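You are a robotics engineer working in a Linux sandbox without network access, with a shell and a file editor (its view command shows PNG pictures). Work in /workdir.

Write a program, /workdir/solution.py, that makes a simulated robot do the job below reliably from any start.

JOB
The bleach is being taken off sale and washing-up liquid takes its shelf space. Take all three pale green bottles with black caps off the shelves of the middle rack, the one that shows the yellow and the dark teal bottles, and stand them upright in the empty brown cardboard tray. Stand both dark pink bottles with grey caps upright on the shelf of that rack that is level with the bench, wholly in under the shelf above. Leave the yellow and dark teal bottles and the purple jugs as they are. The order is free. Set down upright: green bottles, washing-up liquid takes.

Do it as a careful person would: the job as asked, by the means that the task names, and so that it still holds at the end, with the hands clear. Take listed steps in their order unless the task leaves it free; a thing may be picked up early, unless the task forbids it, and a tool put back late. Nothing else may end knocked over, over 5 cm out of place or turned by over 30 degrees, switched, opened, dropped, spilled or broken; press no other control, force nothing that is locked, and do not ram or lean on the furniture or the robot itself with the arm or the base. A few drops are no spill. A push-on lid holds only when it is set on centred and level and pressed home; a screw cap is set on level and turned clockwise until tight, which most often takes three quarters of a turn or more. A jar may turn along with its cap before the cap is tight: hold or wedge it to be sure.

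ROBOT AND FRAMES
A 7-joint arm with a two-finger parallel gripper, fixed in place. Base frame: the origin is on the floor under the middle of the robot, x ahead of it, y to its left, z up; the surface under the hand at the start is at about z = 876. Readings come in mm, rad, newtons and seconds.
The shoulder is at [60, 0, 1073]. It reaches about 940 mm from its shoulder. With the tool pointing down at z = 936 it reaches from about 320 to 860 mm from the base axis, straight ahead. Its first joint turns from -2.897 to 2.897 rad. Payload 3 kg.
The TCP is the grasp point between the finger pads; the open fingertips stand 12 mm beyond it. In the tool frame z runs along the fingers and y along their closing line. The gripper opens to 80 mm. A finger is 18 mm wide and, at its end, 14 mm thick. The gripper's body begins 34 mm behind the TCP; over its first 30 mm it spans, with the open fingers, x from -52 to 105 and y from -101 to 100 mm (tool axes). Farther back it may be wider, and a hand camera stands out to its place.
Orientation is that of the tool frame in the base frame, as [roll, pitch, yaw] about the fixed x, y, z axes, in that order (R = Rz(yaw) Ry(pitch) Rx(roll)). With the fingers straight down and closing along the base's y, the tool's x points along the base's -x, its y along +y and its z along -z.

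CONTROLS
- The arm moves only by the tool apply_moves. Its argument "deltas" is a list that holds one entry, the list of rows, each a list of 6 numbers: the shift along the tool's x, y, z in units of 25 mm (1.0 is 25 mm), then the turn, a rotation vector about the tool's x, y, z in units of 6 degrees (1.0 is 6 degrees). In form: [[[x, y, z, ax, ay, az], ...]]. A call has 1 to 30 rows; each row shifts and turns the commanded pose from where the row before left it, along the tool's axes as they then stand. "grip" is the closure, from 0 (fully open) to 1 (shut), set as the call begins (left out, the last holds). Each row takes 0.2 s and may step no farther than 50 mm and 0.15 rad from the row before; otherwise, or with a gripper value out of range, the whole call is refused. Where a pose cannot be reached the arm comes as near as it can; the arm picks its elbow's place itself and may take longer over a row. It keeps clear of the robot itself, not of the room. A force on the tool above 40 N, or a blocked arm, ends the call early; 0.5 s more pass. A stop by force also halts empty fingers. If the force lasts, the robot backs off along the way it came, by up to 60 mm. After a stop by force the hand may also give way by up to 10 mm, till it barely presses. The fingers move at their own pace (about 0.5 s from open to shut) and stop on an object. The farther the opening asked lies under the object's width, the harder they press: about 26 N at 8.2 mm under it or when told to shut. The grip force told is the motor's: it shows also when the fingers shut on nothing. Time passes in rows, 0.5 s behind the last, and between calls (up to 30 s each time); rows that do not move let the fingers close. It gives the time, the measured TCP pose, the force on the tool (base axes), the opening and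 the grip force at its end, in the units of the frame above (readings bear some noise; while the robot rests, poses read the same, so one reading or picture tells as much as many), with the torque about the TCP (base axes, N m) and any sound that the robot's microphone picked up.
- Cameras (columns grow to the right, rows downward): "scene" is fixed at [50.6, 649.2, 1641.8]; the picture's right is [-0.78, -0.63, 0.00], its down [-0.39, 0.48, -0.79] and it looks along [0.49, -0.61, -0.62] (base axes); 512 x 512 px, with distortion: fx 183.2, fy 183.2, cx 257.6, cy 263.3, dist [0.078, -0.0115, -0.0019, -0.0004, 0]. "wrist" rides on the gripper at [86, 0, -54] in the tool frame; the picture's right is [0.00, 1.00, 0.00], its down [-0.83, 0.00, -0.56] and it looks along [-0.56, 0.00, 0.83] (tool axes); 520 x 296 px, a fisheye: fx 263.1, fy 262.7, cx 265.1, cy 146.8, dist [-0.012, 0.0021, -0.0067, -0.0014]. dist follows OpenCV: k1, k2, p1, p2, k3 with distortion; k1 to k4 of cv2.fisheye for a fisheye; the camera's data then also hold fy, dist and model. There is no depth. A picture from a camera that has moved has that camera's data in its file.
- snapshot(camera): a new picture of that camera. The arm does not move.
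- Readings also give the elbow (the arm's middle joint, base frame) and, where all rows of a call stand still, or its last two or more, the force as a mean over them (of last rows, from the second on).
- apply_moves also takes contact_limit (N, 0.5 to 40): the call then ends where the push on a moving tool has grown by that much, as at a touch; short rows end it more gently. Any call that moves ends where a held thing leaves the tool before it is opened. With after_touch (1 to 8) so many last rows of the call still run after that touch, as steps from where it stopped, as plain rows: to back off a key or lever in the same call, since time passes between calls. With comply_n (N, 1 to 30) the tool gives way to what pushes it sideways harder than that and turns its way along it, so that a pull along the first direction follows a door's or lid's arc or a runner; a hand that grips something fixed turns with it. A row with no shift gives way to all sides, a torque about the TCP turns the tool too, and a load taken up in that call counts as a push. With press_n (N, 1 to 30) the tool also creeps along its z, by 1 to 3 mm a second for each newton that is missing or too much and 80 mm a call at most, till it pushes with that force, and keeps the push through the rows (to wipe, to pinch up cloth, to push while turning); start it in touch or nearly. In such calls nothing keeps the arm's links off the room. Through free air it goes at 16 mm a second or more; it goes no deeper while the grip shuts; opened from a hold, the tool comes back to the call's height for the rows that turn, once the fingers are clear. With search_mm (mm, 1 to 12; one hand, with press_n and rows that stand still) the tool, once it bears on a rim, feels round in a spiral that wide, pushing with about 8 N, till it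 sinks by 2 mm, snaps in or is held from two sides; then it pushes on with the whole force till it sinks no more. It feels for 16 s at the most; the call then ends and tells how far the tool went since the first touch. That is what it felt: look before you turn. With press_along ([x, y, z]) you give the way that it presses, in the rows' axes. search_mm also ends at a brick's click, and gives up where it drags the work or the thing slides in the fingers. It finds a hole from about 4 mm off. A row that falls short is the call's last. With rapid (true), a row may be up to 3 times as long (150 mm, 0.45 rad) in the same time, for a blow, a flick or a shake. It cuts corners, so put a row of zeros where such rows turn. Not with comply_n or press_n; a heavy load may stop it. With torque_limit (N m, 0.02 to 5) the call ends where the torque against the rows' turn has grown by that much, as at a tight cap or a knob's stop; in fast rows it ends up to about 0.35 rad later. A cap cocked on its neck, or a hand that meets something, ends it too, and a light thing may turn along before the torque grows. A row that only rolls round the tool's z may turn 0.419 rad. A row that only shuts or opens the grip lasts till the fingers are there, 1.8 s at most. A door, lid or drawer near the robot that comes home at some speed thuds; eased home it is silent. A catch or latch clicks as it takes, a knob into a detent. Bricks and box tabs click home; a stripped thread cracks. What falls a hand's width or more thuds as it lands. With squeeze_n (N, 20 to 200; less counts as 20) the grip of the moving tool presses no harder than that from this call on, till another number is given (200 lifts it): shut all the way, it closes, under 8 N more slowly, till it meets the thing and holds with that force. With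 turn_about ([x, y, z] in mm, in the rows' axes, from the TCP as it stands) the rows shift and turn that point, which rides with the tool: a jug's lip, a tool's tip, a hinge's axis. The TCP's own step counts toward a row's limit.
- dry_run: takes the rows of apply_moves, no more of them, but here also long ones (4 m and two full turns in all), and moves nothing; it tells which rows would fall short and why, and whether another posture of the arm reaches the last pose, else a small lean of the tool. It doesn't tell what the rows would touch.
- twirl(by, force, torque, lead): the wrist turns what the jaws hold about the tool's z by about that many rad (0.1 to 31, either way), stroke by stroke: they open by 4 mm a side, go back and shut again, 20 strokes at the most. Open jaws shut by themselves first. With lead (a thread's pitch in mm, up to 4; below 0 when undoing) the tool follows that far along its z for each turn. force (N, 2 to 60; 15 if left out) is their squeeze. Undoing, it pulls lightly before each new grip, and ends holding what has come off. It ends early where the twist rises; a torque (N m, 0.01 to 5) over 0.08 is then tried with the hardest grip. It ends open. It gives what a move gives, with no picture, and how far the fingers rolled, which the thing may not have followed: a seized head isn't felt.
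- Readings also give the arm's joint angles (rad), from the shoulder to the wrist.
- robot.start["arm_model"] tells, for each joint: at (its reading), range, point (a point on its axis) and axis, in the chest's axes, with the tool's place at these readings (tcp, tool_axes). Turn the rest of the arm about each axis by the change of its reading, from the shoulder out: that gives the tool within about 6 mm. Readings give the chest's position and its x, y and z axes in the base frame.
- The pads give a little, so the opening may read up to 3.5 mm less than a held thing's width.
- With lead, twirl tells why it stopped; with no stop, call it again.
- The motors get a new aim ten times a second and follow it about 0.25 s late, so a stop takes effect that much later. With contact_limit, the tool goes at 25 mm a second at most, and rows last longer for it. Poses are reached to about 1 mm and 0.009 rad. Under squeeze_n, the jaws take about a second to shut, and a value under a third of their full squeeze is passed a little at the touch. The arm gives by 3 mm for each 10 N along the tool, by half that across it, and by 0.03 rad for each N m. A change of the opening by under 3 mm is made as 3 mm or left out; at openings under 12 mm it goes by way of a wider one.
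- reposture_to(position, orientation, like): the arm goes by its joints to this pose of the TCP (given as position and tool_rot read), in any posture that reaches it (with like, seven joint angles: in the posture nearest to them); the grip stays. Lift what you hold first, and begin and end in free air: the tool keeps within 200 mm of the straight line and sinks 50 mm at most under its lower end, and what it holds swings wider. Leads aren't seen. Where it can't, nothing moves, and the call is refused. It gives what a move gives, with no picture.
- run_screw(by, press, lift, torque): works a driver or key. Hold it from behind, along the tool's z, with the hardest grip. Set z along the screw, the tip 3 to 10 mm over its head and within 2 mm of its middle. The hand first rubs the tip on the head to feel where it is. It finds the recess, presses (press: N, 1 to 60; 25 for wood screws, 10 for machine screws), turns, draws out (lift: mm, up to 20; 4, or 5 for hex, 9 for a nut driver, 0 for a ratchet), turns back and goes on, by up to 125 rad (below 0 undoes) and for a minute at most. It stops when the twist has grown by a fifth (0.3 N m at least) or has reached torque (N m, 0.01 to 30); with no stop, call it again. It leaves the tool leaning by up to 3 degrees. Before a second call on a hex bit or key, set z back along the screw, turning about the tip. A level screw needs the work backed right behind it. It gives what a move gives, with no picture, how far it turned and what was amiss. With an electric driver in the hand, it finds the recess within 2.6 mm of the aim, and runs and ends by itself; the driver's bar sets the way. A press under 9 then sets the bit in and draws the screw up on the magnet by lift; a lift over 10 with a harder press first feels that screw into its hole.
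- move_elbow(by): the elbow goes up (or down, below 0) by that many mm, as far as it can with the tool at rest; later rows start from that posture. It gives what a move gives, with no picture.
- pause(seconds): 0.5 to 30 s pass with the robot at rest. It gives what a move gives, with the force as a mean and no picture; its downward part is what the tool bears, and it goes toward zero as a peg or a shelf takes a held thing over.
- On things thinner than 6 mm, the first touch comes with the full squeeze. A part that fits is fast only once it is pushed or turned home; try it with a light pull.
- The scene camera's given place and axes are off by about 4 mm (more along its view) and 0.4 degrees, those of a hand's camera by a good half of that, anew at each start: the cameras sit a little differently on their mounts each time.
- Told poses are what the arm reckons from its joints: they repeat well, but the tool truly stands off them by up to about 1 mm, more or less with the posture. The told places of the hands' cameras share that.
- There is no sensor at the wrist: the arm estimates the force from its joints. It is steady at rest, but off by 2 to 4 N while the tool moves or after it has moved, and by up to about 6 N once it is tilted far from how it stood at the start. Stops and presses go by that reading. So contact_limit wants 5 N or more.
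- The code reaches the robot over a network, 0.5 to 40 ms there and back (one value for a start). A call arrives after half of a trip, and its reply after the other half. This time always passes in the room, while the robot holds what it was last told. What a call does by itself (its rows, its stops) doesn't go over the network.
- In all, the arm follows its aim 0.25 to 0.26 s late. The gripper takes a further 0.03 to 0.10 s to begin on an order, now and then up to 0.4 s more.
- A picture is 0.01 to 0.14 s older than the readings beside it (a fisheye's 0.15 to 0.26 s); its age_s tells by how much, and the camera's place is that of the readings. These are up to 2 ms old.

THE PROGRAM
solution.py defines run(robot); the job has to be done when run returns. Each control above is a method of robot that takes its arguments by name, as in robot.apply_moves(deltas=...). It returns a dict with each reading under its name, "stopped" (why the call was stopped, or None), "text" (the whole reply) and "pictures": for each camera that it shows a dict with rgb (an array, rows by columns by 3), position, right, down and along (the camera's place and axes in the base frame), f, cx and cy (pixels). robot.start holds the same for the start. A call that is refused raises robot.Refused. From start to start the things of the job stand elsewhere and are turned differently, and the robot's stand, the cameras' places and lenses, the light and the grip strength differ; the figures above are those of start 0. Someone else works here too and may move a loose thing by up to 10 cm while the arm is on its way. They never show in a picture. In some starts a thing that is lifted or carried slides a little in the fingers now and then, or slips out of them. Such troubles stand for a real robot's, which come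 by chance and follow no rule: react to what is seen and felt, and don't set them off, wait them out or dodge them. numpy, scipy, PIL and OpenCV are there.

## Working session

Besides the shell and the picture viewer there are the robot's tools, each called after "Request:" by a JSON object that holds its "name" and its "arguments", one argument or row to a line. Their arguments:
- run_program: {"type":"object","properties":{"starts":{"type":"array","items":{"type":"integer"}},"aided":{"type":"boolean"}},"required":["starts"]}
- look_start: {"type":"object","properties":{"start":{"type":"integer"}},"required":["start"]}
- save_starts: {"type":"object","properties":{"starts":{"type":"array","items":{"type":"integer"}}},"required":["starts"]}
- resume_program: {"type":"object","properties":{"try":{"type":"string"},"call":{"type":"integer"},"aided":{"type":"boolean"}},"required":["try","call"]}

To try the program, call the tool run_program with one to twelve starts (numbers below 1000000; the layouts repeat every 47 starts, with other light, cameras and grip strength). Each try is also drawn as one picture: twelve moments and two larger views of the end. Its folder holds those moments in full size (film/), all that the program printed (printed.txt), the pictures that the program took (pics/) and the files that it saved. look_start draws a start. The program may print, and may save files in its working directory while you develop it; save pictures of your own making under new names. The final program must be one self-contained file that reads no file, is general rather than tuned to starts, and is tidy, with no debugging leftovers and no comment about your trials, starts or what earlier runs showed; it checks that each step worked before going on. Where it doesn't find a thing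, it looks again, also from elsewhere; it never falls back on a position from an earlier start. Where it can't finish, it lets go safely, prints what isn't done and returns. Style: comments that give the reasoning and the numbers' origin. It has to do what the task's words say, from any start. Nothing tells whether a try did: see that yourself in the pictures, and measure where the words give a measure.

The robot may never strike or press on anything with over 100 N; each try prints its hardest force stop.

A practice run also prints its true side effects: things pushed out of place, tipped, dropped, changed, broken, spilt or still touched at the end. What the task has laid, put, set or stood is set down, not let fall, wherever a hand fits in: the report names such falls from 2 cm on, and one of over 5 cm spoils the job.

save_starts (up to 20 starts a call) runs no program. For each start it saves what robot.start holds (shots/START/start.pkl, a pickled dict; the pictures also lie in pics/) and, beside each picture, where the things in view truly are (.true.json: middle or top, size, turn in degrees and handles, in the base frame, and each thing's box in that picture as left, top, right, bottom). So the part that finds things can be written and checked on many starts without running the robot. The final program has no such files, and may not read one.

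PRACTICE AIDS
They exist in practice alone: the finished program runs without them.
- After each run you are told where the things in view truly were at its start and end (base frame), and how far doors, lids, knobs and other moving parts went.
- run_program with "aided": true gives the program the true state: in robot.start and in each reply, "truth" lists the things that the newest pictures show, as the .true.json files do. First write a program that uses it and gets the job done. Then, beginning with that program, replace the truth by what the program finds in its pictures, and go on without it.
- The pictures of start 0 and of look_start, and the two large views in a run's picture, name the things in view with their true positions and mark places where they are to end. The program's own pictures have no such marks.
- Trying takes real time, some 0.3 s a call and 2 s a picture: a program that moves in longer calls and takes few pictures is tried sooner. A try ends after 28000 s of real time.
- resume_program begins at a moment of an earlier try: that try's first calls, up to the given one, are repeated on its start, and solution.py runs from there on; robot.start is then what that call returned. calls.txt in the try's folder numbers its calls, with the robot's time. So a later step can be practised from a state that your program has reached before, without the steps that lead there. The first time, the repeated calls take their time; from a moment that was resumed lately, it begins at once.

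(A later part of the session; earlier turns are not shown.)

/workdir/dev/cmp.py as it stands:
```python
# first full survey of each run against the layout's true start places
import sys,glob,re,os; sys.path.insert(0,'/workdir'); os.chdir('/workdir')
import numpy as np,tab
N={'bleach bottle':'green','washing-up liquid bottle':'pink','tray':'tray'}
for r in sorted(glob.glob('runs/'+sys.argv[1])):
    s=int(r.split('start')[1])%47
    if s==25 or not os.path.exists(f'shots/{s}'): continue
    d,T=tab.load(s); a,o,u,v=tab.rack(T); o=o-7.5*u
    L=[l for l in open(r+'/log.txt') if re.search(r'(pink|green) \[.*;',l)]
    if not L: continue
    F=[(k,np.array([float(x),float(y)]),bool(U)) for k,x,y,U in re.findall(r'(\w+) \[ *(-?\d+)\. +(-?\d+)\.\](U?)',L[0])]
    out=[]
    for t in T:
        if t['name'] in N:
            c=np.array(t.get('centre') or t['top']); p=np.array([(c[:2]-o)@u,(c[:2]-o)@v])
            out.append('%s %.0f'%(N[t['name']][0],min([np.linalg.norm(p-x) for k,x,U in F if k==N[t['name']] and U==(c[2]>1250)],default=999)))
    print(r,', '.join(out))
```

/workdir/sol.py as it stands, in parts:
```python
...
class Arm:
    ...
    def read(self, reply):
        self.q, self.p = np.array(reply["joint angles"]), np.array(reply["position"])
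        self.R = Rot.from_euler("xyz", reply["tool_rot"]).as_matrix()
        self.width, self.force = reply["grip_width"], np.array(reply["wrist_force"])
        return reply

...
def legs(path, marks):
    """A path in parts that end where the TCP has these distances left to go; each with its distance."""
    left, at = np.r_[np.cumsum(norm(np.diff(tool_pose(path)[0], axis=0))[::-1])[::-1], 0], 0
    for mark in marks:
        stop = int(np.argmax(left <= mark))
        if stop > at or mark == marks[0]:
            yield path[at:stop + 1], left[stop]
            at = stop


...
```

```bash
cd /workdir && cat src/d1_picture.py dev/spy.py dev/ev.sh dev/lg.sh dev/build.py
```

```text
# ------------------------------------------------------------------ pictures
# Colours as (warm, green) = ((R - B) / 2, G - (R + B) / 2) of the channels' logarithms, which shade does not
# change; the room's grey is (0, 0). Then their spread, how much darker than usual they can be (the pale bottles'
# mirror images in the shelves are darker), and whose they are. Bodies come first, then labels.
COLOURS = [
    (0.00, 0.17, 0.03, -0.8, "green"), (0.27, -0.46, 0.07, -1.6, "pink"), (0.32, 0.04, 0.035, -1.6, "tray"),
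    (-0.03, -0.12, 0.03, -0.05, "purple"), (0.13, 0.07, 0.025, -0.05, "purple"),
    (0.85, 0.42, 0.14, -1.6, "yellow"), (0.36, 0.39, 0.07, -1.6, "yellow"),
    (-0.52, 0.44, 0.10, -1.6, "teal"), (-0.30, 0.30, 0.05, -1.6, "teal"), (0.03, 0.29, 0.03, -1.6, "teal"),
    (0.02, 0.00, 0.035, -9, "grey"), (-0.10, 0.00, 0.035, -9, "grey"), (-0.07, 0.07, 0.03, -9, "grey"),
    (-0.16, 0.13, 0.035, -9, "grey"),
]
FAR = 9999.0


class Picture:
    def __init__(self, data, balls):
        """balls: centres and radii of the robot's parts, which hide what lies behind them."""
        self.lens, self.position = data, np.array(data["position"])
        self.axes = np.array([data["right"], data["down"], data["along"]])
        self.fisheye = data["model"] == "fisheye"
        logs = np.log(cv2.GaussianBlur(data["rgb"].astype(np.float32), (0, 0), 0.8) + 4)
        r, g, b = logs.transpose(2, 0, 1)
        self.light, self.tint = logs.mean(2), np.dstack([(r - b) / 2, g - (r + b) / 2])
        self.rays = self.pixel_rays()
        self.open = self.rays @ self.axes[2] > (np.cos(1.06) if self.fisheye else 0)  # the fisheye's corners are black
        for centre, radius in balls:
            self.open &= ~self.cone(centre, radius + 4)
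        self.shares, self.depths = {}, {}
        self.clear_light = np.where(self.full_size(self.open), self.light, np.nan)

    def pixel_rays(self):
        """The directions of every second pixel of every second row."""
        c = self.lens
        K = np.array([[c["f"], 0, c["cx"]], [0, c["fy"], c["cy"]], [0, 0, 1]])
        grid = np.stack(np.meshgrid(*(np.arange(0.5, n, 2) for n in self.light.shape[::-1])), -1)
        flat = (cv2.fisheye if self.fisheye else cv2).undistortPoints(grid.reshape(-1, 1, 2), K, np.array(c["dist"]))
        rays = np.c_[flat[:, 0], np.ones(len(flat))] @ self.axes
        return np.float32(rays / norm(rays)[:, None]).reshape(*grid.shape[:2], 3)

    def remount(self, shift, turn):
        """Correct the camera's place and axes by a shift and a turn, both in its own axes. The turn is about the
        fingertips, 100 mm ahead, so that it leaves them where they were seen."""
        turn = Rot.from_rotvec(turn @ self.axes).as_matrix().T
        self.position = self.position + shift @ self.axes + 100 * (self.axes[2] - self.axes[2] @ turn)
        self.axes, self.rays, self.depths = self.axes @ turn, self.rays @ np.float32(turn), {}

    def cone(self, centre, radius):
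        to = np.float32(centre - self.position)
        return self.rays @ to > (np.sqrt(to @ to - radius ** 2) if norm(to) > radius else -FAR)

    def full_size(self, layer):
        return cv2.resize(np.float32(layer), self.light.shape[::-1], interpolation=cv2.INTER_NEAREST)

    def pixels(self, points):
        """Column and row of points in the room; outside the picture for those behind the camera."""
        c, k = self.lens, np.float32(self.lens["dist"])
        x, y, z = np.moveaxis(np.float32(points - self.position) @ np.float32(self.axes.T), -1, 0)
        r = np.sqrt(x * x + y * y) + 1e-6
        angle = np.minimum(np.arctan2(r, z), 1.4 if self.fisheye else 1.15)
        if self.fisheye:
            t = angle ** 2
            scale = angle * (1 + t * (k[0] + t * (k[1] + t * (k[2] + t * k[3])))) / r
            x, y = x * scale, y * scale
        else:
            x, y = x * np.tan(angle) / r, y * np.tan(angle) / r
            t = x * x + y * y
            scale = 1 + t * (k[0] + t * (k[1] + t * k[4])) + 2 * (k[2] * y + k[3] * x)
            x, y = x * scale + k[3] * t, y * scale + k[2] * t
        return x * np.float32(c["f"]) + np.float32(c["cx"]), y * np.float32(c["fy"]) + np.float32(c["cy"])

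    def sample(self, layer, points):
        """The layer's values at these points of the room (n, m, 3); zero outside the picture."""
        return cv2.remap(layer, *self.pixels(points), cv2.INTER_LINEAR)

    def classify(self, cast, usual):
        """Each pixel's share in each kind, given the camera's colour cast and usual brightness. Gloss pales a colour,
        so its spread is wider towards grey; grain makes the colour of dark pixels less sure."""
        warm, green = np.moveaxis(self.tint - np.float32(cast), -1, 0)
        grain = 0.25 * np.exp(-2 * self.light)
        odds = {}
        for a, b, spread, darkest, kind in COLOURS:
            size = float(np.hypot(a, b))
            across, along = spread ** 2 + grain, spread ** 2 + grain + (0.2 * size) ** 2
            off = ((warm * b - green * a) / size) ** 2 / across + ((warm * a + green * b) / size - size) ** 2 / along
            odds[kind] = odds.get(kind, 0) + np.exp(-off / 2) / np.sqrt(across * along) * (self.light > usual + darkest)
        total = sum(odds.values()) + 1.0
        self.shares = {kind: np.float16(value / total) for kind, value in odds.items()}

    def depth(self, solids):
        """How far each ray runs before it meets one of the solids, each taken as an eight-sided prism."""
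        depth = np.full(self.open.shape, FAR, np.float32)
        for one in solids:
            if one not in self.depths:
                x, y, yaw, hx, hy, r, foot, top = one
                middle, turns = np.array([x, y, (foot + top) / 2]), np.arange(4) * np.pi / 4
                some = np.flatnonzero(self.cone(middle, norm(np.array([hx, hy, (top - foot) / 2]))))
                sides = np.vstack([np.c_[unit(yaw + turns).T, np.zeros(4)], UP])
                half = np.r_[np.abs(unit(turns)).T @ [hx - r, hy - r] + r, (top - foot) / 2][:, None]
                rate = np.float32(sides) @ self.rays.reshape(-1, 3)[some].T + 1e-9
                at, span = np.float32(sides @ (middle - self.position))[:, None] / rate, np.float32(half) / np.abs(rate)
                enter = (at - span).max(0)
                hit = (enter > 0) & (enter < (at + span).min(0))
                self.depths[one] = np.int32(some[hit]), enter[hit]
            some, enter = self.depths[one]
            depth.flat[some] = np.minimum(depth.flat[some], enter)
        return depth


def climb(score, start, steps, rounds):
    """The best place near start, and its score: a grid round the best so far, which shrinks once its middle wins."""
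    grid = np.indices([3] * len(steps)).reshape(len(steps), -1).T - 1.0
    best, steps = np.array(start, float), np.array(steps, float)
    for _ in range(8 * rounds):
        values = score(best + grid * steps)
        if values.max() > values[len(grid) // 2]:
            best = best + grid[values.argmax()] * steps
            continue
        steps, rounds = steps / 2, rounds - 1
        if rounds == 0:
            break
    return best, values.max()


def peaks(score, size):
    """The indices of a map's local maxima, best first."""
    found = np.argwhere(score == ndimage.maximum_filter(score, size))
    return [tuple(i) for i in found[np.argsort(-score[tuple(found.T)])]]


def beside_edges(edges, span, count):
    """Points along straight edges (one end, other end, way to the brighter side): first all those on the brighter
    side, then their partners."""
    first, last, across = np.array(edges, float).transpose(1, 0, 2)
    along = first[:, None] + np.linspace(0, 1, count)[:, None] * (last - first)[:, None]
    return np.stack([along + span * across[:, None], along - span * across[:, None]]).reshape(1, -1, 3)


def step_score(picture, layer, points):
    light = picture.sample(layer, points).reshape(len(points), 2, -1)
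    return np.tanh(np.where(light.min(1) > 1, light[:, 0] - light[:, 1], 0) / 0.3).sum(1)


# The wrist camera's right, down and along in the tool's axes, and the edges between the open fingers' light metal
# and dark pads, on the side that faces it.
CAMERA_AXES = np.array([[0, 1, 0], [-0.8262, 0, -0.5634], [-0.5634, 0, 0.8262]])
FINGER_EDGES = [edge for s in (-1, 1) for edge in (((9, s * 51, 8.3), (9, s * 49.1, -3.8), (0, s, 0)),
                                                   ((9, s * 47.9, -6.3), (9, s * 39.6, -14.2), (0, s * 0.7, -0.7)))]


def mount_error(pictures):
    """Where the wrist camera truly sits, against its told place and in its own axes, from where it sees the fingers."""
    view, light = pictures[0], np.mean([picture.light for picture in pictures], 0)
    own = (beside_edges(FINGER_EDGES, 0.6, 16) - CAMERA_AT) @ CAMERA_AXES.T

    def score(errors):
        return step_score(view, 1 + light / 3, view.position + (own - errors[:, None]) @ view.axes)

    errors = np.indices((17, 17, 7)).reshape(3, -1).T * [0.8, 0.8, 2] - [6.4, 6.4, 6]
    return climb(score, errors[score(errors).argmax()], [0.4, 0.4, 1], 3)[0]


# Straight edges of the rack and its bench in the rack's axes. The decks' lips are lighter than the shade under
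# them, the floor and the wall than the steel, and where two racks' posts meet there is a dark seam.
BENCH_FRONT, BENCH_END = -397.0, -781.0
LEVEL_EDGES = [((0, -400, z), (0, 400, z), (0, 0, way)) for z, way in ((1218, 1), (1251, -1), (1582, 1))] + [
    ((u, -v, BENCH), (u, v, BENCH), (way, 0, 0))
    for u, v, way in ((BENCH_FRONT, 750, -1), (BENCH_FRONT, 400, -1), (2, 480, -1), (377, 480, 1))]
CROSS_EDGES = [((0, side * v, BENCH + 20), (0, side * v, 1330), (0, side * way, 0)) for side in (-1, 1)
               for v, way in ((496, 1), (535, -1), (541, 1))] + [
    ((BENCH_FRONT, BENCH_END, BENCH), (0, BENCH_END, BENCH), (0, -1, 0))]


def fit_rack(pictures):
    """The rack's front that lays its edges best on the pictures' edges, or None if none fits well. Poses are the
    rack's yaw and the base's u and v; the level edges give the first two, whatever the third."""
    def score(poses, edges=LEVEL_EDGES + CROSS_EDGES, span=3, count=40):
        own = beside_edges(edges, span, count)
        u, v = own[..., 0] - poses[:, 1:2], own[..., 1] - poses[:, 2:3]
        c, s = np.cos(poses[:, :1]), np.sin(poses[:, :1])
        points = np.stack([c * u - s * v, s * u + c * v, own[..., 2] + 0 * u], -1)
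        return sum(step_score(picture, picture.clear_light, points) for picture in pictures)

    grid = np.stack(np.meshgrid(np.radians(np.arange(-90, 90, 0.75)), np.arange(-900, -430, 5), 0), -1)[:, :, 0]
    rough = np.array([score(row, LEVEL_EDGES, 7, 24) for row in grid])
    fits = []
    for peak in peaks(rough, 3)[:30]:
        pose = climb(lambda p: score(np.c_[p, 0 * p[:, 0]], LEVEL_EDGES, 4), grid[peak][:2], [0.007, 3], 2)[0]
        poses = np.array([[*pose, v] for v in np.arange(-BAY, BAY, 3)])
        fits.append(climb(score, poses[score(poses, CROSS_EDGES, 3, 16).argmax()], [0.005, 3, 3], 2))
    (yaw, u, v), best = max(fits, key=lambda fit: fit[1])
    return Plan2D(Plan2D((0, 0), yaw).to_base([-u, -v]), yaw) if best > 200 else None


def refine_rack(pictures, rack):
    """The rack's front again, together with the camera's small turn on its mount. Turns count as mm at 500 mm."""
    own = beside_edges(LEVEL_EDGES + CROSS_EDGES, 2.5, 80)[0]

    def misfit(x):
        points = Plan2D(rack.xy + x[:2], rack.yaw + x[2] / 500).point(*own.T)
        turned = [points - np.cross(x[3:] @ p.axes / 500, points - p.position - 100 * p.axes[2]) for p in pictures]
        return x[3:] @ x[3:] / 2 - sum(step_score(p, p.clear_light, at[None])[0] for p, at in zip(pictures, turned))

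    x = minimize(misfit, np.zeros(6), method="Nelder-Mead",
                 options={"initial_simplex": 2 * np.eye(7, 6, -1), "xatol": 0.1, "fatol": 0.5}).x
    return Plan2D(rack.xy + x[:2], rack.yaw + x[2] / 500), x[3:] / 500
# development only: log what happens
import pickle,builtins,os,time
np.set_printoptions(suppress=True,linewidth=200)
_S={'t':0,'n':0,'truth':{},'job':None}
def log(*a): builtins.print('%6.1f'%_S['t'],*[np.round(x,1) if isinstance(x,(np.ndarray,float,np.floating)) else x for x in a],file=_LOG,flush=True)
def print(*a): log('PRINT',*a); _LOG and builtins.print(*a)
NAMES={'bleach bottle':'green','washing-up liquid bottle':'pink','tray':'tray'}
def own(p):
    r=_S['job'].scene.rack if _S['job'] else None
    return r.to_own(p).round() if r else np.round(p)
def wrap(cls,name,before=None,after=None):
    f=getattr(cls,name)
    def g(*a,**k):
        if before: before(*a,**k)
        t=time.process_time()
        try: out=f(*a,**k)
        except Trouble as e:
            if not getattr(e,'said',0): e.said=1; log('RAISED',name,type(e).__name__,e,'at',own(_S['job'].arm.p),_S['job'].arm.p[2],'F',_S['job'].arm.force)
            raise
        _S['dt']=time.process_time()-t
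        if after: after(out,*a,**k)
        return out
    setattr(cls,name,g)
def _read(out,self,r):
    _S['t']=r.get('clock',0)
    if r.get('stopped') and 'by as much as was asked' not in r['stopped']: log('stopped',r['stopped'],'F',self.force,'z',self.p[2])
    if 'sound' in r.get('text','') or r.get('sound'): log('SOUND',r.get('sound'),r.get('text','')[-200:])
    if self.holding and abs(self.width-_S.get('w',0))>.8: log('   width',self.width,'F',self.force,'at',own(self.p),self.p[2])
    _S['w']=self.width
    for t in r.get('truth',[]):
        if t['name'] in ('bleach bottle','washing-up liquid bottle') and self.holding and norm(np.array(t['centre'])-self.p+100*UP)<70:
            rel=np.array(t['centre'])-self.p
            rel=rel@self.R
            if _S.get('rel') is None: _S['rel']=rel
            if norm(rel-_S['rel'])>2.5: log('   SLID',(rel-_S['rel']).round(),'tilt',t['tilt'],'at',own(self.p),self.p[2]); _S['rel']=rel
    if not self.holding: _S['rel']=None
wrap(Arm,'read',after=_read)
def _dev(out,self,reply,camera):
    _S['n']+=1; _S['last']=reply.get('truth',[])
    for t in _S['last']:
        if t['name'] in NAMES: _S['truth'][(NAMES[t['name']],*np.round((t.get('centre') or t['top'])))]=t
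    sc=self.scene
    if _LOG: pickle.dump(dict(tag=_S.get('tag','look'),pictures={camera:reply['pictures'][camera]},truth=reply.get('truth',[]),q=self.arm.q,w=self.arm.width,t=_S['t'],load=self.arm.holding,
        mount=self.mounts[camera].copy(),colours=self.colours.get(camera),rack=sc.rack and (sc.rack.xy,sc.rack.yaw),cards=sc.cards,things=[(x.kind,x.xy,x.z,x.yaw) for x in sc.things]),open('v%03d.pkl'%_S['n'],'wb'))
wrap(Eyes,'develop',after=_dev)
def err(x):
    T=[(norm(np.array(k[1:3])-x.xy),k) for k in _S['truth'] if k[0]==x.kind and abs(k[3]-x.z-50)<100]
    return 'err %.1f'%min(T)[0] if T else ''
def _stock(out,self,kinds):
    sc=self.scene
    log('stock',len(self.pictures),'pics up to',_S['n'],'cpu',_S['dt'],'robot',own(np.zeros(2)),'yaw',np.degrees(sc.rack.yaw),'goods',len(sc.things)-len(sc.of_kind(*WANTED)),'cards',[tuple(int(y) for y in c) for c in sc.cards],'clutter',[(*own(np.array(c[:2])).tolist(),int(c[7]-876)) for c in sc.clutter[:-2]],'MISSING' if sc.missing() else '',sc.missing() or '')
    if len(kinds)>3: log('    ',*[f'{x.kind} {own(x.xy)}{"U" if x.z>1000 else ""} {err(x)};' for x in sc.of_kind(*WANTED)])
wrap(Eyes,'take_stock',after=_stock)
wrap(Job,'__init__',after=lambda o,self,r:_S.update(job=self))
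wrap(Job,'survey',before=lambda s:_S.update(tag='look',truth={}))
def _choose(m,self):
    if m: log('MOVE',m[0].kind,own(m[0].xy),m[0].z,'->',own(m[2]),'up',tool_pose(m[3][0])[1][2].round(2).tolist(),'len',len(m[1]),len(m[3]),'cpu',_S['dt'])
    else: log('no move; pending',[(t.kind,own(t.xy).tolist()) for t in self.scene.pending()],'cpu',_S['dt'])
wrap(Job,'choose',after=_choose)
def _chk(o,self,cam,held=None):
    if not o: log('DOUBT',cam,_S['n'],'held' if held else '','tcp',own(self.arm.p),self.arm.p[2],'about',own(self.doubts[-1][1]),'now',[(t.kind,own(t.xy).tolist(),err(t)) for t in self.scene.things if norm(t.xy-_S['xy'][t])>.1])
wrap(Eyes,'check',before=lambda s,cam,held=None:_S.update(tag='tray' if held else 'check',xy={t:t.xy.copy() for t in s.scene.things}),after=_chk)
wrap(Job,'way_to',after=lambda o,s,t,sp:log('way_to',len(sp),o and own(o[0]),'cpu',_S['dt']))
wrap(Job,'put',after=lambda o,s,t,*a:log('   put',t.kind,own(t.xy),'tcp above nominal',s.arm.p[2]-t.grip_point()[2]-4*(t.kind=='green' and s.scene.in_place(t)),'' if s.eyes.sure else 'UNSURE'))
for _n in('follow','rest'): wrap(Arm,_n)
for _n in('reach','take','carry','travel'): wrap(Job,_n)
#!/bin/bash
# only the events
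for r in "$@"; do echo "== $r $(grep -c MOVE $r/log.txt) moves, $(tail -1 $r/log.txt | cut -c1-150)"; grep -E 'RAISED|DOUBT|SLID|way_to|SOUND|width|stopped|UNSURE|nominal (-?[2-9]|-?1[0-9])|pending \[\(' $r/log.txt | cut -c1-200; grep MISSING $r/log.txt | grep -v 'stock [48] pics' | sed -e 's/cards .* clutter/clutter/' | cut -c1-200; done
#!/bin/bash
# short logs
for r in "$@"; do echo "== $r"; grep -v 'stopped in row [6-9]: the force on the tool changed by as much' $r/log.txt | sed -e 's/cards .* clutter/clutter/' -e 's/; the commanded pose now lies.*got//' | grep -v 'stock [48] pics' | cut -c1-220; done
import glob,sys
def build(out='/workdir/sol.py',spy=False):
    fs=sorted(glob.glob('/workdir/src/*.py'))
    if spy: fs+=['/workdir/dev/spy.py']
    open(out,'w').write('\n\n'.join(open(f).read() for f in fs))
if __name__=='__main__':
    build(sys.argv[1] if len(sys.argv)>1 else '/workdir/sol.py', 'spy' in sys.argv)
```

```bash
cd /workdir && export OMP_NUM_THREADS=1 && python3 - <<'E'
p='src/f_job.py'; s=open(p).read()
s=s.replace("yield path[at:stop + 1], left[stop]","yield path[at:stop + 1], float(left[stop])")
open(p,'w').write(s)
E
python3 dev/build.py sol.py spy && cp sol.py solution.py && python3 dev/cmp.py 'runs/015_*' 2>&1 | tail -30; cat dev/fake.py | head -80
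```

```text
# kinematic stand-in for the robot, to try the logic offline
from truthworld import *
import time,traceback,sol,faulthandler,signal; faulthandler.register(signal.SIGTERM,chain=True)
class Fake:
    class Refused(Exception): pass
    def __init__(s,n):
        s.d,s.rack,s.goods,s.green,s.pink,s.tray,s.cards,s.clutter=truth(n)
        s.q=np.array(s.d['joint angles']); s.w=80.; s.held=None; s.t=0; s.calls=0; s.worst=99; s.swings=0
        s.start=s.reply(); s.start['pictures']={}
        s.start['pictures']=s.d['pictures']
    def truth(s):
        o=s.rack.to_base([7.5+183.5,0])
        T=[dict(name='centre rack third shelf',top=[*o,876],yaw=np.degrees(s.rack.yaw)-90),dict(name='tray',top=[*s.tray.xy,880],yaw=np.degrees(s.tray.yaw))]
        return T+[dict(name='bleach bottle' if t.kind=='green' else 'washing-up liquid bottle',centre=[*t.xy,t.z+100],tilt=0,foot_top_z=[t.z,0]) for t in s.green+s.pink]
    def reply(s):
        p,R=tool_pose(s.q)
        return {'joint angles':s.q.tolist(),'position':p.round(1).tolist(),'tool_rot':Rot.from_matrix(R).as_euler('xyz').tolist(),'grip_width':s.w,'wrist_force':[0,0,-5.5 if s.held else 0],'stopped':None,'truth':s.truth(),'clock':round(s.t,1),'text':''}
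    def snapshot(s,camera): return s.reply()
    def pause(s,seconds): return s.reply()
    def audit(s,Q):
        S=rack_solids(s.rack,s.cards)+tray_solids(s.tray)+s.clutter+[x for t in s.goods+s.green+s.pink if t is not s.held for x in t.solids()]
        g=Space(S,s.w).gap(np.array(Q)).min()
        if g<3:
            sp=Space(S,s.w); n,b,k,d=sp.near(sp.centres(*frames(np.array(Q))),10); i=d.argmin() if len(d) else None
            print('   CLOSE',g.round(1),i is not None and (sp.link[b[i]],sp.local[b[i]],s.rack.to_own(sp.solids[k[i]][:2]).round(),sp.solids[k[i]][4:].round(),d[i].round(1)))
        s.worst=min(s.worst,g)
    def reposture_to(s,position,orientation,like):
        s.q=solve_ik(np.array(position),Rot.from_euler('xyz',orientation).as_matrix(),np.array(like),spare=0)[0][0]; s.t+=1; s.swings+=1; s.audit([s.q]); return s.reply()
    def apply_moves(s,deltas,grip=None,contact_limit=None,**k):
        p,R=tool_pose(s.q); s.calls+=1; stopped=None
        assert 1<=len(deltas[0])<=30
        if grip is not None:
            s.w=80*(1-grip); s.held=None
            for t in s.green+s.pink:
                if s.w<30 and norm(t.grip_point()-p)<8: s.held=t; s.w=29.; s.floor=None
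        Q=[]
        for r in np.array(deltas[0]):
            assert norm(r[:3])*25<=50 and norm(r[3:])*np.radians(6)<=.15,r
            p=p+R@r[:3]*25; R=R@Rot.from_rotvec(r[3:]*np.radians(6)).as_matrix()
            q,miss=solve_ik(p,R,s.q,spare=0.0); s.q=q[0]; s.t+=.2; Q.append(s.q)
            if s.held:
                s.held.xy=p[:2].copy(); s.held.z=p[2]-GRIP_HEIGHT[s.held.kind]
                floor=880 if (abs(s.tray.to_own(p))<TRAY_HALF).all() else 876
                if contact_limit and s.held.z<=floor+.5: stopped='force'; break
            if miss[0]>2: break
        s.t+=.5; s.audit(Q)
        r=s.reply(); r['stopped']=stopped; return r
if __name__=='__main__':
  import os; 
  for n in map(int,sys.argv[1:]):
    print('== start',n); f=Fake(n); t0=time.time()
    sol.Eyes.note=lambda *a:None; sol.pickle=type('P',(),{'dump':staticmethod(lambda *a:None)})
    os.chdir('/tmp')
    try: run(f)
    except Exception: traceback.print_exc()
    os.chdir('/workdir')
    print('== done',n,'sim %.0f s'%f.t,'calls',f.calls,'swings',f.swings,'worst %.1f'%f.worst,'cpu %.0f'%(time.time()-t0),flush=True)
```

Request:
{"name": "run_program", "arguments": {
  "starts": [56],
  "aided": true
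}}

```text
start 56: the program ran to its end; ended at 453 s after 309 calls; force stops 0; side effects: none; picture: runs/016_start56/film.png
truly, at the start (base frame, mm): bleach bottle middle [797.0, -305.0, 976.0], turned -31.0 degrees; tray top [526.0, -13.0, 880.0], turned 170.0 degrees; bleach bottle middle [752.0, 91.0, 976.0], turned 100.0 degrees; bleach bottle middle [825.0, 26.0, 1350.0], turned -68.0 degrees; washing-up liquid bottle middle [415.0, -622.0, 982.0], turned 50.0 degrees; centre rack third shelf top [858.0, 15.0, 876.0], turned -90.0 degrees; washing-up liquid bottle middle [581.0, 453.0, 982.0], turned 145.0 degrees; price card middle [666.0, 231.0, 1583.0], turned -90.0 degrees
truly, at the end (base frame, mm): bleach bottle middle [437.0, 52.0, 980.0], turned 16.0 degrees; tray top [526.0, -13.0, 880.0], turned 170.0 degrees; bleach bottle middle [612.0, -77.0, 980.0], turned 140.0 degrees; bleach bottle middle [424.0, -40.0, 980.0], turned 0.0 degrees; washing-up liquid bottle middle [756.0, -284.0, 983.0], turned 89.0 degrees; centre rack third shelf top [858.0, 15.0, 876.0], turned -90.0 degrees; washing-up liquid bottle middle [752.0, -12.0, 982.0], turned 134.0 degrees; price card middle [666.0, -302.0, 1583.0], turned -90.0 degrees; floor cleaner cap middle [728.0, -328.0, 1489.0], turned -98.0 degrees; floor cleaner jug middle [727.0, -333.0, 1371.0], turned -98.0 degrees; lavender washing powder box middle [703.0, -350.0, 1713.0], turned -90.0 degrees; lemon washing powder box middle [701.0, -190.0, 1713.0], turned -89.0 degrees; price card middle [666.0, -405.0, 1215.0], turned -90.0 degrees; lemon washing powder box middle [703.0, -36.0, 1713.0], turned -90.0 degrees; floor cleaner cap middle [935.0, -330.0, 1489.0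], turned -94.0 degrees; floor cleaner jug middle [935.0, -335.0, 1371.0], turned -94.0 degrees
truly, parts that move: spray bottle trigger turns from 0 (shut) to 20 (open) degrees: -0 at the start, -0 to -0 on the way, -0 at the end
Done: all five bottles are seen in their places.
```

```bash
cd /workdir && bash dev/lg.sh runs/016_start56; ls runs | tail -12
```

```text
== runs/016_start56
  87.4 stock 15 pics up to 15 cpu 14.7 robot [-667.  -17.] yaw -0.1 goods 13 clutter [(-82.0, -225.0, 50)]  
  87.4      tray [-143.  -28.] err 2.0; pink [-89. 439.] err 2.3; pink [-254. -636.] err 3.5; green [84. 76.] err 1.0; green [ 132. -321.] err 1.6; green [158.  12.]U err 1.9;
 104.0 MOVE green [ 132. -321.] 876.0 -> [-230.   35.] up [-1.0, 0.0, -0.07] len 97 100 cpu 2.8
 130.8 way_to 1 [-230.   35.] cpu 0.5
 148.7    put green [-230.   36.] tcp above nominal 0.8 
 149.8 MOVE green [84. 76.] 876.0 -> [-56. -92.] up [-0.87, 0.0, -0.48] len 82 80 cpu 2.4
 188.3    put green [-56. -92.] tcp above nominal 0.5 
 189.4 MOVE green [158.  12.] 1250.0 -> [-247.  -57.] up [-1.0, -0.0, -0.07] len 171 81 cpu 2.9
 240.8    put green [-246.  -56.] tcp above nominal 0.6 
 242.0 MOVE pink [-254. -636.] 876.0 -> [  85. -300.] up [-1.0, -0.0, -0.07] len 83 37 cpu 4.8
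 289.0    put pink [  84. -301.] tcp above nominal 0.1 
 290.1 MOVE pink [-89. 439.] 876.0 -> [ 85. -25.] up [-0.93, -0.0, -0.37] len 195 44 cpu 4.3
 350.4    put pink [ 85. -25.] tcp above nominal -0.2 
 351.5 no move; pending [] cpu 0.0
 439.2 stock 11 pics up to 88 cpu 11.6 robot [-668.  -17.] yaw -0.0 goods 13 clutter [(-82.0, -225.0, 50)]  
 439.2      pink [  84. -299.] err 3.6; pink [ 80. -28.] err 3.8; green [-56. -93.] err 0.4; green [-244.  -55.] err 0.9; green [-231.   38.] err 1.9; tray [-143.  -27.] err 2.4;
 452.7 no move; pending [] cpu 0.0
 452.7 PRINT Done: all five bottles are seen in their places.
014_start56
014_start57
014_start60
015_start49
015_start55
015_start56
015_start58
015_start59
015_start61
015_start62
015_start63
016_start56
```

Request:
{"name": "run_program", "arguments": {
  "starts": [49,55,58,59,61,62,63],
  "aided": true
}}

```text
start 49: the program ran to its end; ended at 532 s after 345 calls; force stops 0; side effects: none; picture: runs/017_start49/film.png
truly, at the start (base frame, mm): bleach bottle middle [754.0, 530.0, 976.0], turned -83.0 degrees; tray top [95.0, 544.0, 880.0], turned -147.0 degrees; bleach bottle middle [472.0, 815.0, 976.0], turned 138.0 degrees; bleach bottle middle [407.0, 658.0, 1350.0], turned -110.0 degrees; washing-up liquid bottle middle [437.0, 331.0, 982.0], turned -85.0 degrees; centre rack third shelf top [385.0, 829.0, 876.0], turned -45.0 degrees; washing-up liquid bottle middle [17.0, 830.0, 982.0], turned -146.0 degrees; price card middle [473.0, 470.0, 1583.0], turned -45.0 degrees
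truly, at the end (base frame, mm): bleach bottle middle [45.0, 445.0, 980.0], turned 67.0 degrees; tray top [95.0, 544.0, 880.0], turned -147.0 degrees; bleach bottle middle [151.0, 632.0, 980.0], turned 146.0 degrees; bleach bottle middle [200.0, 556.0, 980.0], turned -21.0 degrees; washing-up liquid bottle middle [522.0, 544.0, 983.0], turned -102.0 degrees; centre rack third shelf top [385.0, 829.0, 876.0], turned -45.0 degrees; washing-up liquid bottle middle [273.0, 796.0, 983.0], turned -174.0 degrees; price card middle [473.0, 470.0, 1583.0], turned -45.0 degrees; floor cleaner cap middle [535.0, 495.0, 1489.0], turned -53.0 degrees; floor cleaner jug middle [538.0, 491.0, 1371.0], turned -53.0 degrees; lavender washing powder box middle [532.0, 462.0, 1713.0], turned -45.0 degrees; lemon washing powder box middle [418.0, 573.0, 1713.0], turned -44.0 degrees; price card middle [545.0, 397.0, 1215.0], turned -45.0 degrees; lemon washing powder box middle [310.0, 684.0, 1713.0], turned -45.0 degrees; floor cleaner jug middle [686.0, 636.0, 1371.0], turned -49.0 degrees; floor cleaner cap middle [544.0, 793.0, 1489.0], turned -49.0 degrees
truly, parts that move: spray bottle trigger turns from 0 (shut) to 20 (open) degrees: -0 at the start, -0 to -0 on the way, -0 at the end
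Done: all five bottles are seen in their places.

start 55: the program ran to its end; ended at 611 s after 403 calls; force stops 0; side effects: none; picture: runs/017_start55/film.png
truly, at the start (base frame, mm): bleach bottle middle [826.0, -322.0, 976.0], turned 173.0 degrees; tray top [441.0, 222.0, 880.0], turned 60.0 degrees; bleach bottle middle [870.0, 59.0, 976.0], turned 5.0 degrees; bleach bottle middle [678.0, 122.0, 1350.0], turned 65.0 degrees; washing-up liquid bottle middle [285.0, -417.0, 982.0], turned -166.0 degrees; centre rack third shelf top [809.0, 164.0, 876.0], turned -90.0 degrees; washing-up liquid bottle middle [312.0, 618.0, 982.0], turned 143.0 degrees; price card middle [616.0, 381.0, 1583.0], turned -90.0 degrees; bathroom cleaner cap middle [681.0, 266.0, 1475.0], turned -88.0 degrees; toilet cleaner cap middle [672.0, 424.0, 1444.0], turned -93.0 degrees; bathroom cleaner bottle middle [681.0, 266.0, 1363.0], turned -88.0 degrees
truly, at the end (base frame, mm): bleach bottle middle [482.0, 197.0, 980.0], turned -39.0 degrees; tray top [441.0, 222.0, 880.0], turned 60.0 degrees; bleach bottle middle [445.0, 332.0, 980.0], turned 72.0 degrees; bleach bottle middle [433.0, 114.0, 980.0], turned 166.0 degrees; washing-up liquid bottle middle [702.0, -134.0, 983.0], turned -135.0 degrees; centre rack third shelf top [809.0, 164.0, 876.0], turned -90.0 degrees; washing-up liquid bottle middle [700.0, 214.0, 983.0], turned 25.0 degrees; price card middle [616.0, -152.0, 1583.0], turned -90.0 degrees; floor cleaner cap middle [678.0, -178.0, 1489.0], turned -98.0 degrees; floor cleaner jug middle [677.0, -184.0, 1371.0], turned -98.0 degrees; lavender washing powder box middle [653.0, -200.0, 1713.0], turned -91.0 degrees; lemon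 washing powder box middle [651.0, -40.0, 1713.0], turned -89.0 degrees; price card middle [616.0, -255.0, 1215.0], turned -90.0 degrees; lemon washing powder box middle [653.0, 114.0, 1713.0], turned -90.0 degrees; floor cleaner cap middle [885.0, -180.0, 1489.0], turned -94.0 degrees; floor cleaner jug middle [885.0, -186.0, 1371.0], turned -94.0 degrees
truly, parts that move: spray bottle trigger turns from 0 (shut) to 20 (open) degrees: -0 at the start, -0 to -0 on the way, -0 at the end
Looking again: a bottle slipped out of the fingers.
Done: all five bottles are seen in their places.

start 58: the program ran to its end; ended at 464 s after 303 calls; force stops 0; side effects: none; picture: runs/017_start58/film.png
truly, at the start (base frame, mm): bleach bottle middle [835.0, -86.0, 976.0], turned 26.0 degrees; tray top [479.0, 325.0, 880.0], turned 58.0 degrees; bleach bottle middle [823.0, 221.0, 976.0], turned 147.0 degrees; bleach bottle middle [656.0, 175.0, 1350.0], turned -3.0 degrees; washing-up liquid bottle middle [431.0, 62.0, 982.0], turned 171.0 degrees; centre rack third shelf top [809.0, 264.0, 876.0], turned -90.0 degrees; washing-up liquid bottle middle [254.0, 607.0, 982.0], turned -28.0 degrees; price card middle [616.0, -52.0, 1583.0], turned -90.0 degrees; floor cleaner cap middle [678.0, -78.0, 1489.0], turned -98.0 degrees; bleach cap middle [656.0, 175.0, 1446.0], turned -3.0 degrees; floor cleaner jug middle [677.0, -84.0, 1371.0], turned -98.0 degrees; lemon washing powder box middle [651.0, 60.0, 1713.0], turned -89.0 degrees; washing-up liquid cap middle [431.0, 62.0, 1084.0], turned 171.0 degrees; price card middle [616.0, -155.0, 1215.0], turned -90.0 degrees; lavender washing powder box middle [653.0, -100.0, 1713.0], turned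 -91.0 degrees; lemon washing powder box middle [653.0, 214.0, 1713.0], turned -90.0 degrees
truly, at the end (base frame, mm): bleach bottle middle [388.0, 274.0, 980.0], turned -55.0 degrees; tray top [479.0, 325.0, 880.0], turned 58.0 degrees; bleach bottle middle [568.0, 384.0, 980.0], turned 143.0 degrees; bleach bottle middle [487.0, 432.0, 980.0], turned 9.0 degrees; washing-up liquid bottle middle [705.0, 314.0, 982.0], turned 105.0 degrees; centre rack third shelf top [809.0, 264.0, 876.0], turned -90.0 degrees; washing-up liquid bottle middle [700.0, -86.0, 983.0], turned -135.0 degrees; price card middle [616.0, -52.0, 1583.0], turned -90.0 degrees; floor cleaner cap middle [678.0, -78.0, 1489.0], turned -98.0 degrees; floor cleaner jug middle [677.0, -84.0, 1371.0], turned -98.0 degrees; lavender washing powder box middle [653.0, -100.0, 1713.0], turned -91.0 degrees; lemon washing powder box middle [651.0, 60.0, 1713.0], turned -89.0 degrees; price card middle [616.0, -155.0, 1215.0], turned -90.0 degrees; lemon washing powder box middle [653.0, 214.0, 1713.0], turned -90.0 degrees; floor cleaner cap middle [885.0, -80.0, 1489.0], turned -94.0 degrees; floor cleaner jug middle [885.0, -86.0, 1371.0], turned -94.0 degrees
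truly, parts that move: spray bottle trigger turns from 0 (shut) to 20 (open) degrees: -0 at the start, -0 to -0 on the way, -0 at the end
Done: all five bottles are seen in their places.

start 59: the program ran to its end; ended at 733 s after 440 calls; force stops 0; side effects: none; picture: runs/017_start59/film.png
truly, at the start (base frame, mm): bleach bottle middle [793.0, -39.0, 976.0], turned 116.0 degrees; tray top [389.0, 222.0, 880.0], turned 34.0 degrees; bleach bottle middle [846.0, 155.0, 976.0], turned -12.0 degrees; bleach bottle middle [720.0, 285.0, 1350.0], turned 121.0 degrees; washing-up liquid bottle middle [280.0, -241.0, 982.0], turned 141.0 degrees; centre rack third shelf top [759.0, 214.0, 876.0], turned -90.0 degrees; washing-up liquid bottle middle [260.0, 543.0, 982.0], turned -22.0 degrees; price card middle [566.0, 431.0, 1583.0], turned -90.0 degrees; bathroom cleaner cap middle [631.0, 316.0, 1475.0], turned -88.0 degrees; bathroom cleaner bottle middle [631.0, 316.0, 1363.0], turned -88.0 degrees
truly, at the end (base frame, mm): bleach bottle middle [332.0, 133.0, 980.0], turned 86.0 degrees; tray top [389.0, 222.0, 880.0], turned 34.0 degrees; bleach bottle middle [440.0, 315.0, 980.0], turned 99.0 degrees; bleach bottle middle [495.0, 239.0, 980.0], turned 116.0 degrees; washing-up liquid bottle middle [650.0, 266.0, 983.0], turned -97.0 degrees; centre rack third shelf top [759.0, 214.0, 876.0], turned -90.0 degrees; washing-up liquid bottle middle [650.0, -83.0, 983.0], turned -152.0 degrees; price card middle [566.0, -102.0, 1583.0], turned -90.0 degrees; floor cleaner cap middle [628.0, -128.0, 1489.0], turned -98.0 degrees; floor cleaner jug middle [627.0, -134.0, 1371.0], turned -98.0 degrees; lavender washing powder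 box middle [603.0, -150.0, 1713.0], turned -91.0 degrees; lemon washing powder box middle [601.0, 10.0, 1713.0], turned -89.0 degrees; price card middle [566.0, -205.0, 1215.0], turned -90.0 degrees; lemon washing powder box middle [603.0, 164.0, 1713.0], turned -90.0 degrees; floor cleaner cap middle [835.0, -130.0, 1489.0], turned -94.0 degrees; floor cleaner jug middle [835.0, -136.0, 1371.0], turned -94.0 degrees
truly, parts that move: spray bottle trigger turns from 0 (shut) to 20 (open) degrees: -0 at the start, -0 to -0 on the way, -0 at the end
Done: all five bottles are seen in their places.

start 61: the program ran to its end; ended at 1100 s after 647 calls; force stops 4, the hardest at 62 N; side effects: washing up liquid tipped; washing up liquid was dropped, not set down; picture: runs/017_start61/film.png
truly, at the start (base frame, mm): bleach bottle middle [754.0, 303.0, 976.0], turned 28.0 degrees; tray top [246.0, 441.0, 880.0], turned -170.0 degrees; bleach bottle middle [583.0, 540.0, 976.0], turned 47.0 degrees; bleach bottle middle [507.0, 521.0, 1350.0], turned -22.0 degrees; washing-up liquid bottle middle [711.0, 74.0, 982.0], turned -2.0 degrees; centre rack third shelf top [597.0, 617.0, 876.0], turned -45.0 degrees; washing-up liquid bottle middle [15.0, 569.0, 982.0], turned 30.0 degrees; bleach cap middle [507.0, 521.0, 1446.0], turned -22.0 degrees; bathroom cleaner cap middle [435.0, 599.0, 1475.0], turned -43.0 degrees; price card middle [308.0, 635.0, 1583.0], turned -45.0 degrees; bathroom cleaner bottle middle [435.0, 599.0, 1363.0], turned -43.0 degrees; lemon washing powder box middle [523.0, 472.0, 1713.0], turned -45.0 degrees
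truly, at the end (base frame, mm): bleach bottle middle [230.0, 490.0, 980.0], turned 129.0 degrees; tray top [246.0, 441.0, 880.0], turned -170.0 degrees; bleach bottle middle [140.0, 471.0, 980.0], turned 91.0 degrees; bleach bottle middle [341.0, 412.0, 980.0], turned 48.0 degrees; washing-up liquid bottle middle [808.0, 4.0, 909.0], turned -175.0 degrees; centre rack third shelf top [597.0, 617.0, 876.0], turned -45.0 degrees; washing-up liquid bottle middle [765.0, 292.0, 982.0], turned -134.0 degrees; price card middle [685.0, 258.0, 1583.0], turned -45.0 degrees; floor cleaner cap middle [747.0, 283.0, 1489.0], turned -53.0 degrees; floor cleaner jug middle [750.0, 278.0, 1371.0], turned -53.0 degrees; lavender washing powder box middle [745.0, 250.0, 1713.0], turned -45.0 degrees; price card middle [757.0, 185.0, 1215.0], turned -45.0 degrees; lemon washing powder box middle [630.0, 361.0, 1713.0], turned -44.0 degrees; floor cleaner cap middle [894.0, 428.0, 1489.0], turned -49.0 degrees; floor cleaner jug middle [898.0, 424.0, 1371.0], turned -49.0 degrees; lemon washing powder box middle [523.0, 472.0, 1713.0], turned -45.0 degrees
truly, parts that move: spray bottle trigger turns from 0 (shut) to 20 (open) degrees: -0 at the start, -0 to -0 on the way, -0 at the end
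Looking again: something seems to have been moved.
Looking again: the arm was stopped (stopped in row 1: the force on the tool passed its limit at 62 N (the readings are from after the stop); the commanded pose is now the measured one).
Not done: a pink bottle was not found.

start 62: the program ran to its end; ended at 571 s after 357 calls; force stops 0; side effects: none; picture: runs/017_start62/film.png
truly, at the start (base frame, mm): bleach bottle middle [742.0, 531.0, 976.0], turned 161.0 degrees; tray top [432.0, 135.0, 880.0], turned 130.0 degrees; bleach bottle middle [600.0, 632.0, 976.0], turned 72.0 degrees; bleach bottle middle [621.0, 402.0, 1350.0], turned 54.0 degrees; washing-up liquid bottle middle [759.0, 50.0, 982.0], turned -33.0 degrees; centre rack third shelf top [597.0, 618.0, 876.0], turned -45.0 degrees; washing-up liquid bottle middle [47.0, 525.0, 982.0], turned 137.0 degrees; price card middle [308.0, 635.0, 1583.0], turned -45.0 degrees; washing-up liquid cap middle [47.0, 525.0, 1084.0], turned 137.0 degrees
truly, at the end (base frame, mm): bleach bottle middle [395.0, 100.0, 980.0], turned -115.0 degrees; bleach bottle middle [530.0, 93.0, 980.0], turned -22.0 degrees; bleach bottle middle [401.0, 234.0, 980.0], turned -173.0 degrees; washing-up liquid bottle middle [486.0, 580.0, 982.0], turned 18.0 degrees; centre rack third shelf top [597.0, 618.0, 876.0], turned -45.0 degrees; washing-up liquid bottle middle [740.0, 327.0, 982.0], turned 59.0 degrees; price card middle [685.0, 258.0, 1583.0], turned -45.0 degrees; floor cleaner cap middle [747.0, 283.0, 1489.0], turned -53.0 degrees; floor cleaner jug middle [750.0, 279.0, 1371.0], turned -53.0 degrees; lavender washing powder box middle [744.0, 250.0, 1713.0], turned -45.0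 degrees; lemon washing powder box middle [630.0, 362.0, 1713.0], turned -44.0 degrees; price card middle [757.0, 185.0, 1215.0], turned -45.0 degrees; lemon washing powder box middle [522.0, 472.0, 1713.0], turned -45.0 degrees; floor cleaner cap middle [894.0, 428.0, 1489.0], turned -49.0 degrees; floor cleaner jug middle [898.0, 424.0, 1371.0], turned -49.0 degrees; bleach cap middle [530.0, 93.0, 1076.0], turned -22.0 degrees
truly, parts that move: spray bottle trigger turns from 0 (shut) to 20 (open) degrees: -0 at the start, -0 to -0 on the way, -0 at the end
Done: all five bottles are seen in their places.

start 63: the program ran to its end; ended at 524 s after 343 calls; force stops 0; side effects: none; picture: runs/017_start63/film.png
truly, at the start (base frame, mm): bleach bottle middle [526.0, -726.0, 976.0], turned 25.0 degrees; tray top [573.0, 30.0, 880.0], turned 58.0 degrees; bleach bottle middle [784.0, -301.0, 976.0], turned 68.0 degrees; bleach bottle middle [639.0, -344.0, 1350.0], turned 177.0 degrees; washing-up liquid bottle middle [287.0, -363.0, 982.0], turned -172.0 degrees; centre rack third shelf top [759.0, -314.0, 876.0], turned -135.0 degrees; washing-up liquid bottle middle [786.0, 394.0, 982.0], turned -152.0 degrees; price card middle [399.0, -402.0, 1583.0], turned -135.0 degrees; floor cleaner cap middle [424.0, -464.0, 1489.0], turned -143.0 degrees; floor cleaner jug middle [420.0, -467.0, 1371.0], turned -143.0 degrees; price card middle [327.0, -474.0, 1215.0], turned -135.0 degrees; lavender washing powder box middle [391.0, -462.0, 1713.0], turned -135.0 degrees; lemon washing powder box middle [503.0, -347.0, 1713.0], turned -134.0 degrees; bleach cap middle [639.0, -344.0, 1446.0], turned 177.0 degrees; washing-up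 liquid cap middle [287.0, -363.0, 1084.0], turned -172.0 degrees; lemon washing powder box middle [613.0, -240.0, 1713.0], turned -135.0 degrees
truly, at the end (base frame, mm): bleach bottle middle [562.0, -76.0, 980.0], turned -32.0 degrees; tray top [573.0, 29.0, 880.0], turned 58.0 degrees; bleach bottle middle [611.0, 5.0, 980.0], turned 75.0 degrees; bleach bottle middle [582.0, 134.0, 980.0], turned 152.0 degrees; washing-up liquid bottle middle [437.0, -486.0, 983.0], turned 157.0 degrees; centre rack third shelf top [759.0, -314.0, 876.0], turned -135.0 degrees; washing-up liquid bottle middle [703.0, -222.0, 983.0], turned 153.0 degrees; price card middle [399.0, -402.0, 1583.0], turned -135.0 degrees; floor cleaner cap middle [424.0, -464.0, 1489.0], turned -143.0 degrees; floor cleaner jug middle [420.0, -467.0, 1371.0], turned -143.0 degrees; lavender washing powder box middle [391.0, -462.0, 1713.0], turned -135.0 degrees; lemon washing powder box middle [503.0, -347.0, 1713.0], turned -134.0 degrees; price card middle [327.0, -474.0, 1215.0], turned -135.0 degrees; lemon washing powder box middle [613.0, -240.0, 1713.0], turned -135.0 degrees; floor cleaner cap middle [569.0, -612.0, 1489.0], turned -139.0 degrees; floor cleaner jug middle [565.0, -615.0, 1371.0], turned -139.0 degrees
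truly, parts that move: spray bottle trigger turns from 0 (shut) to 20 (open) degrees: -0 at the start, -0 to -0 on the way, -0 at the end; print key slides from 0 (shut) to 4 (open) mm: -0 at the start, -0 to -0 on the way, -0 at the end
Done: all five bottles are seen in their places.
```

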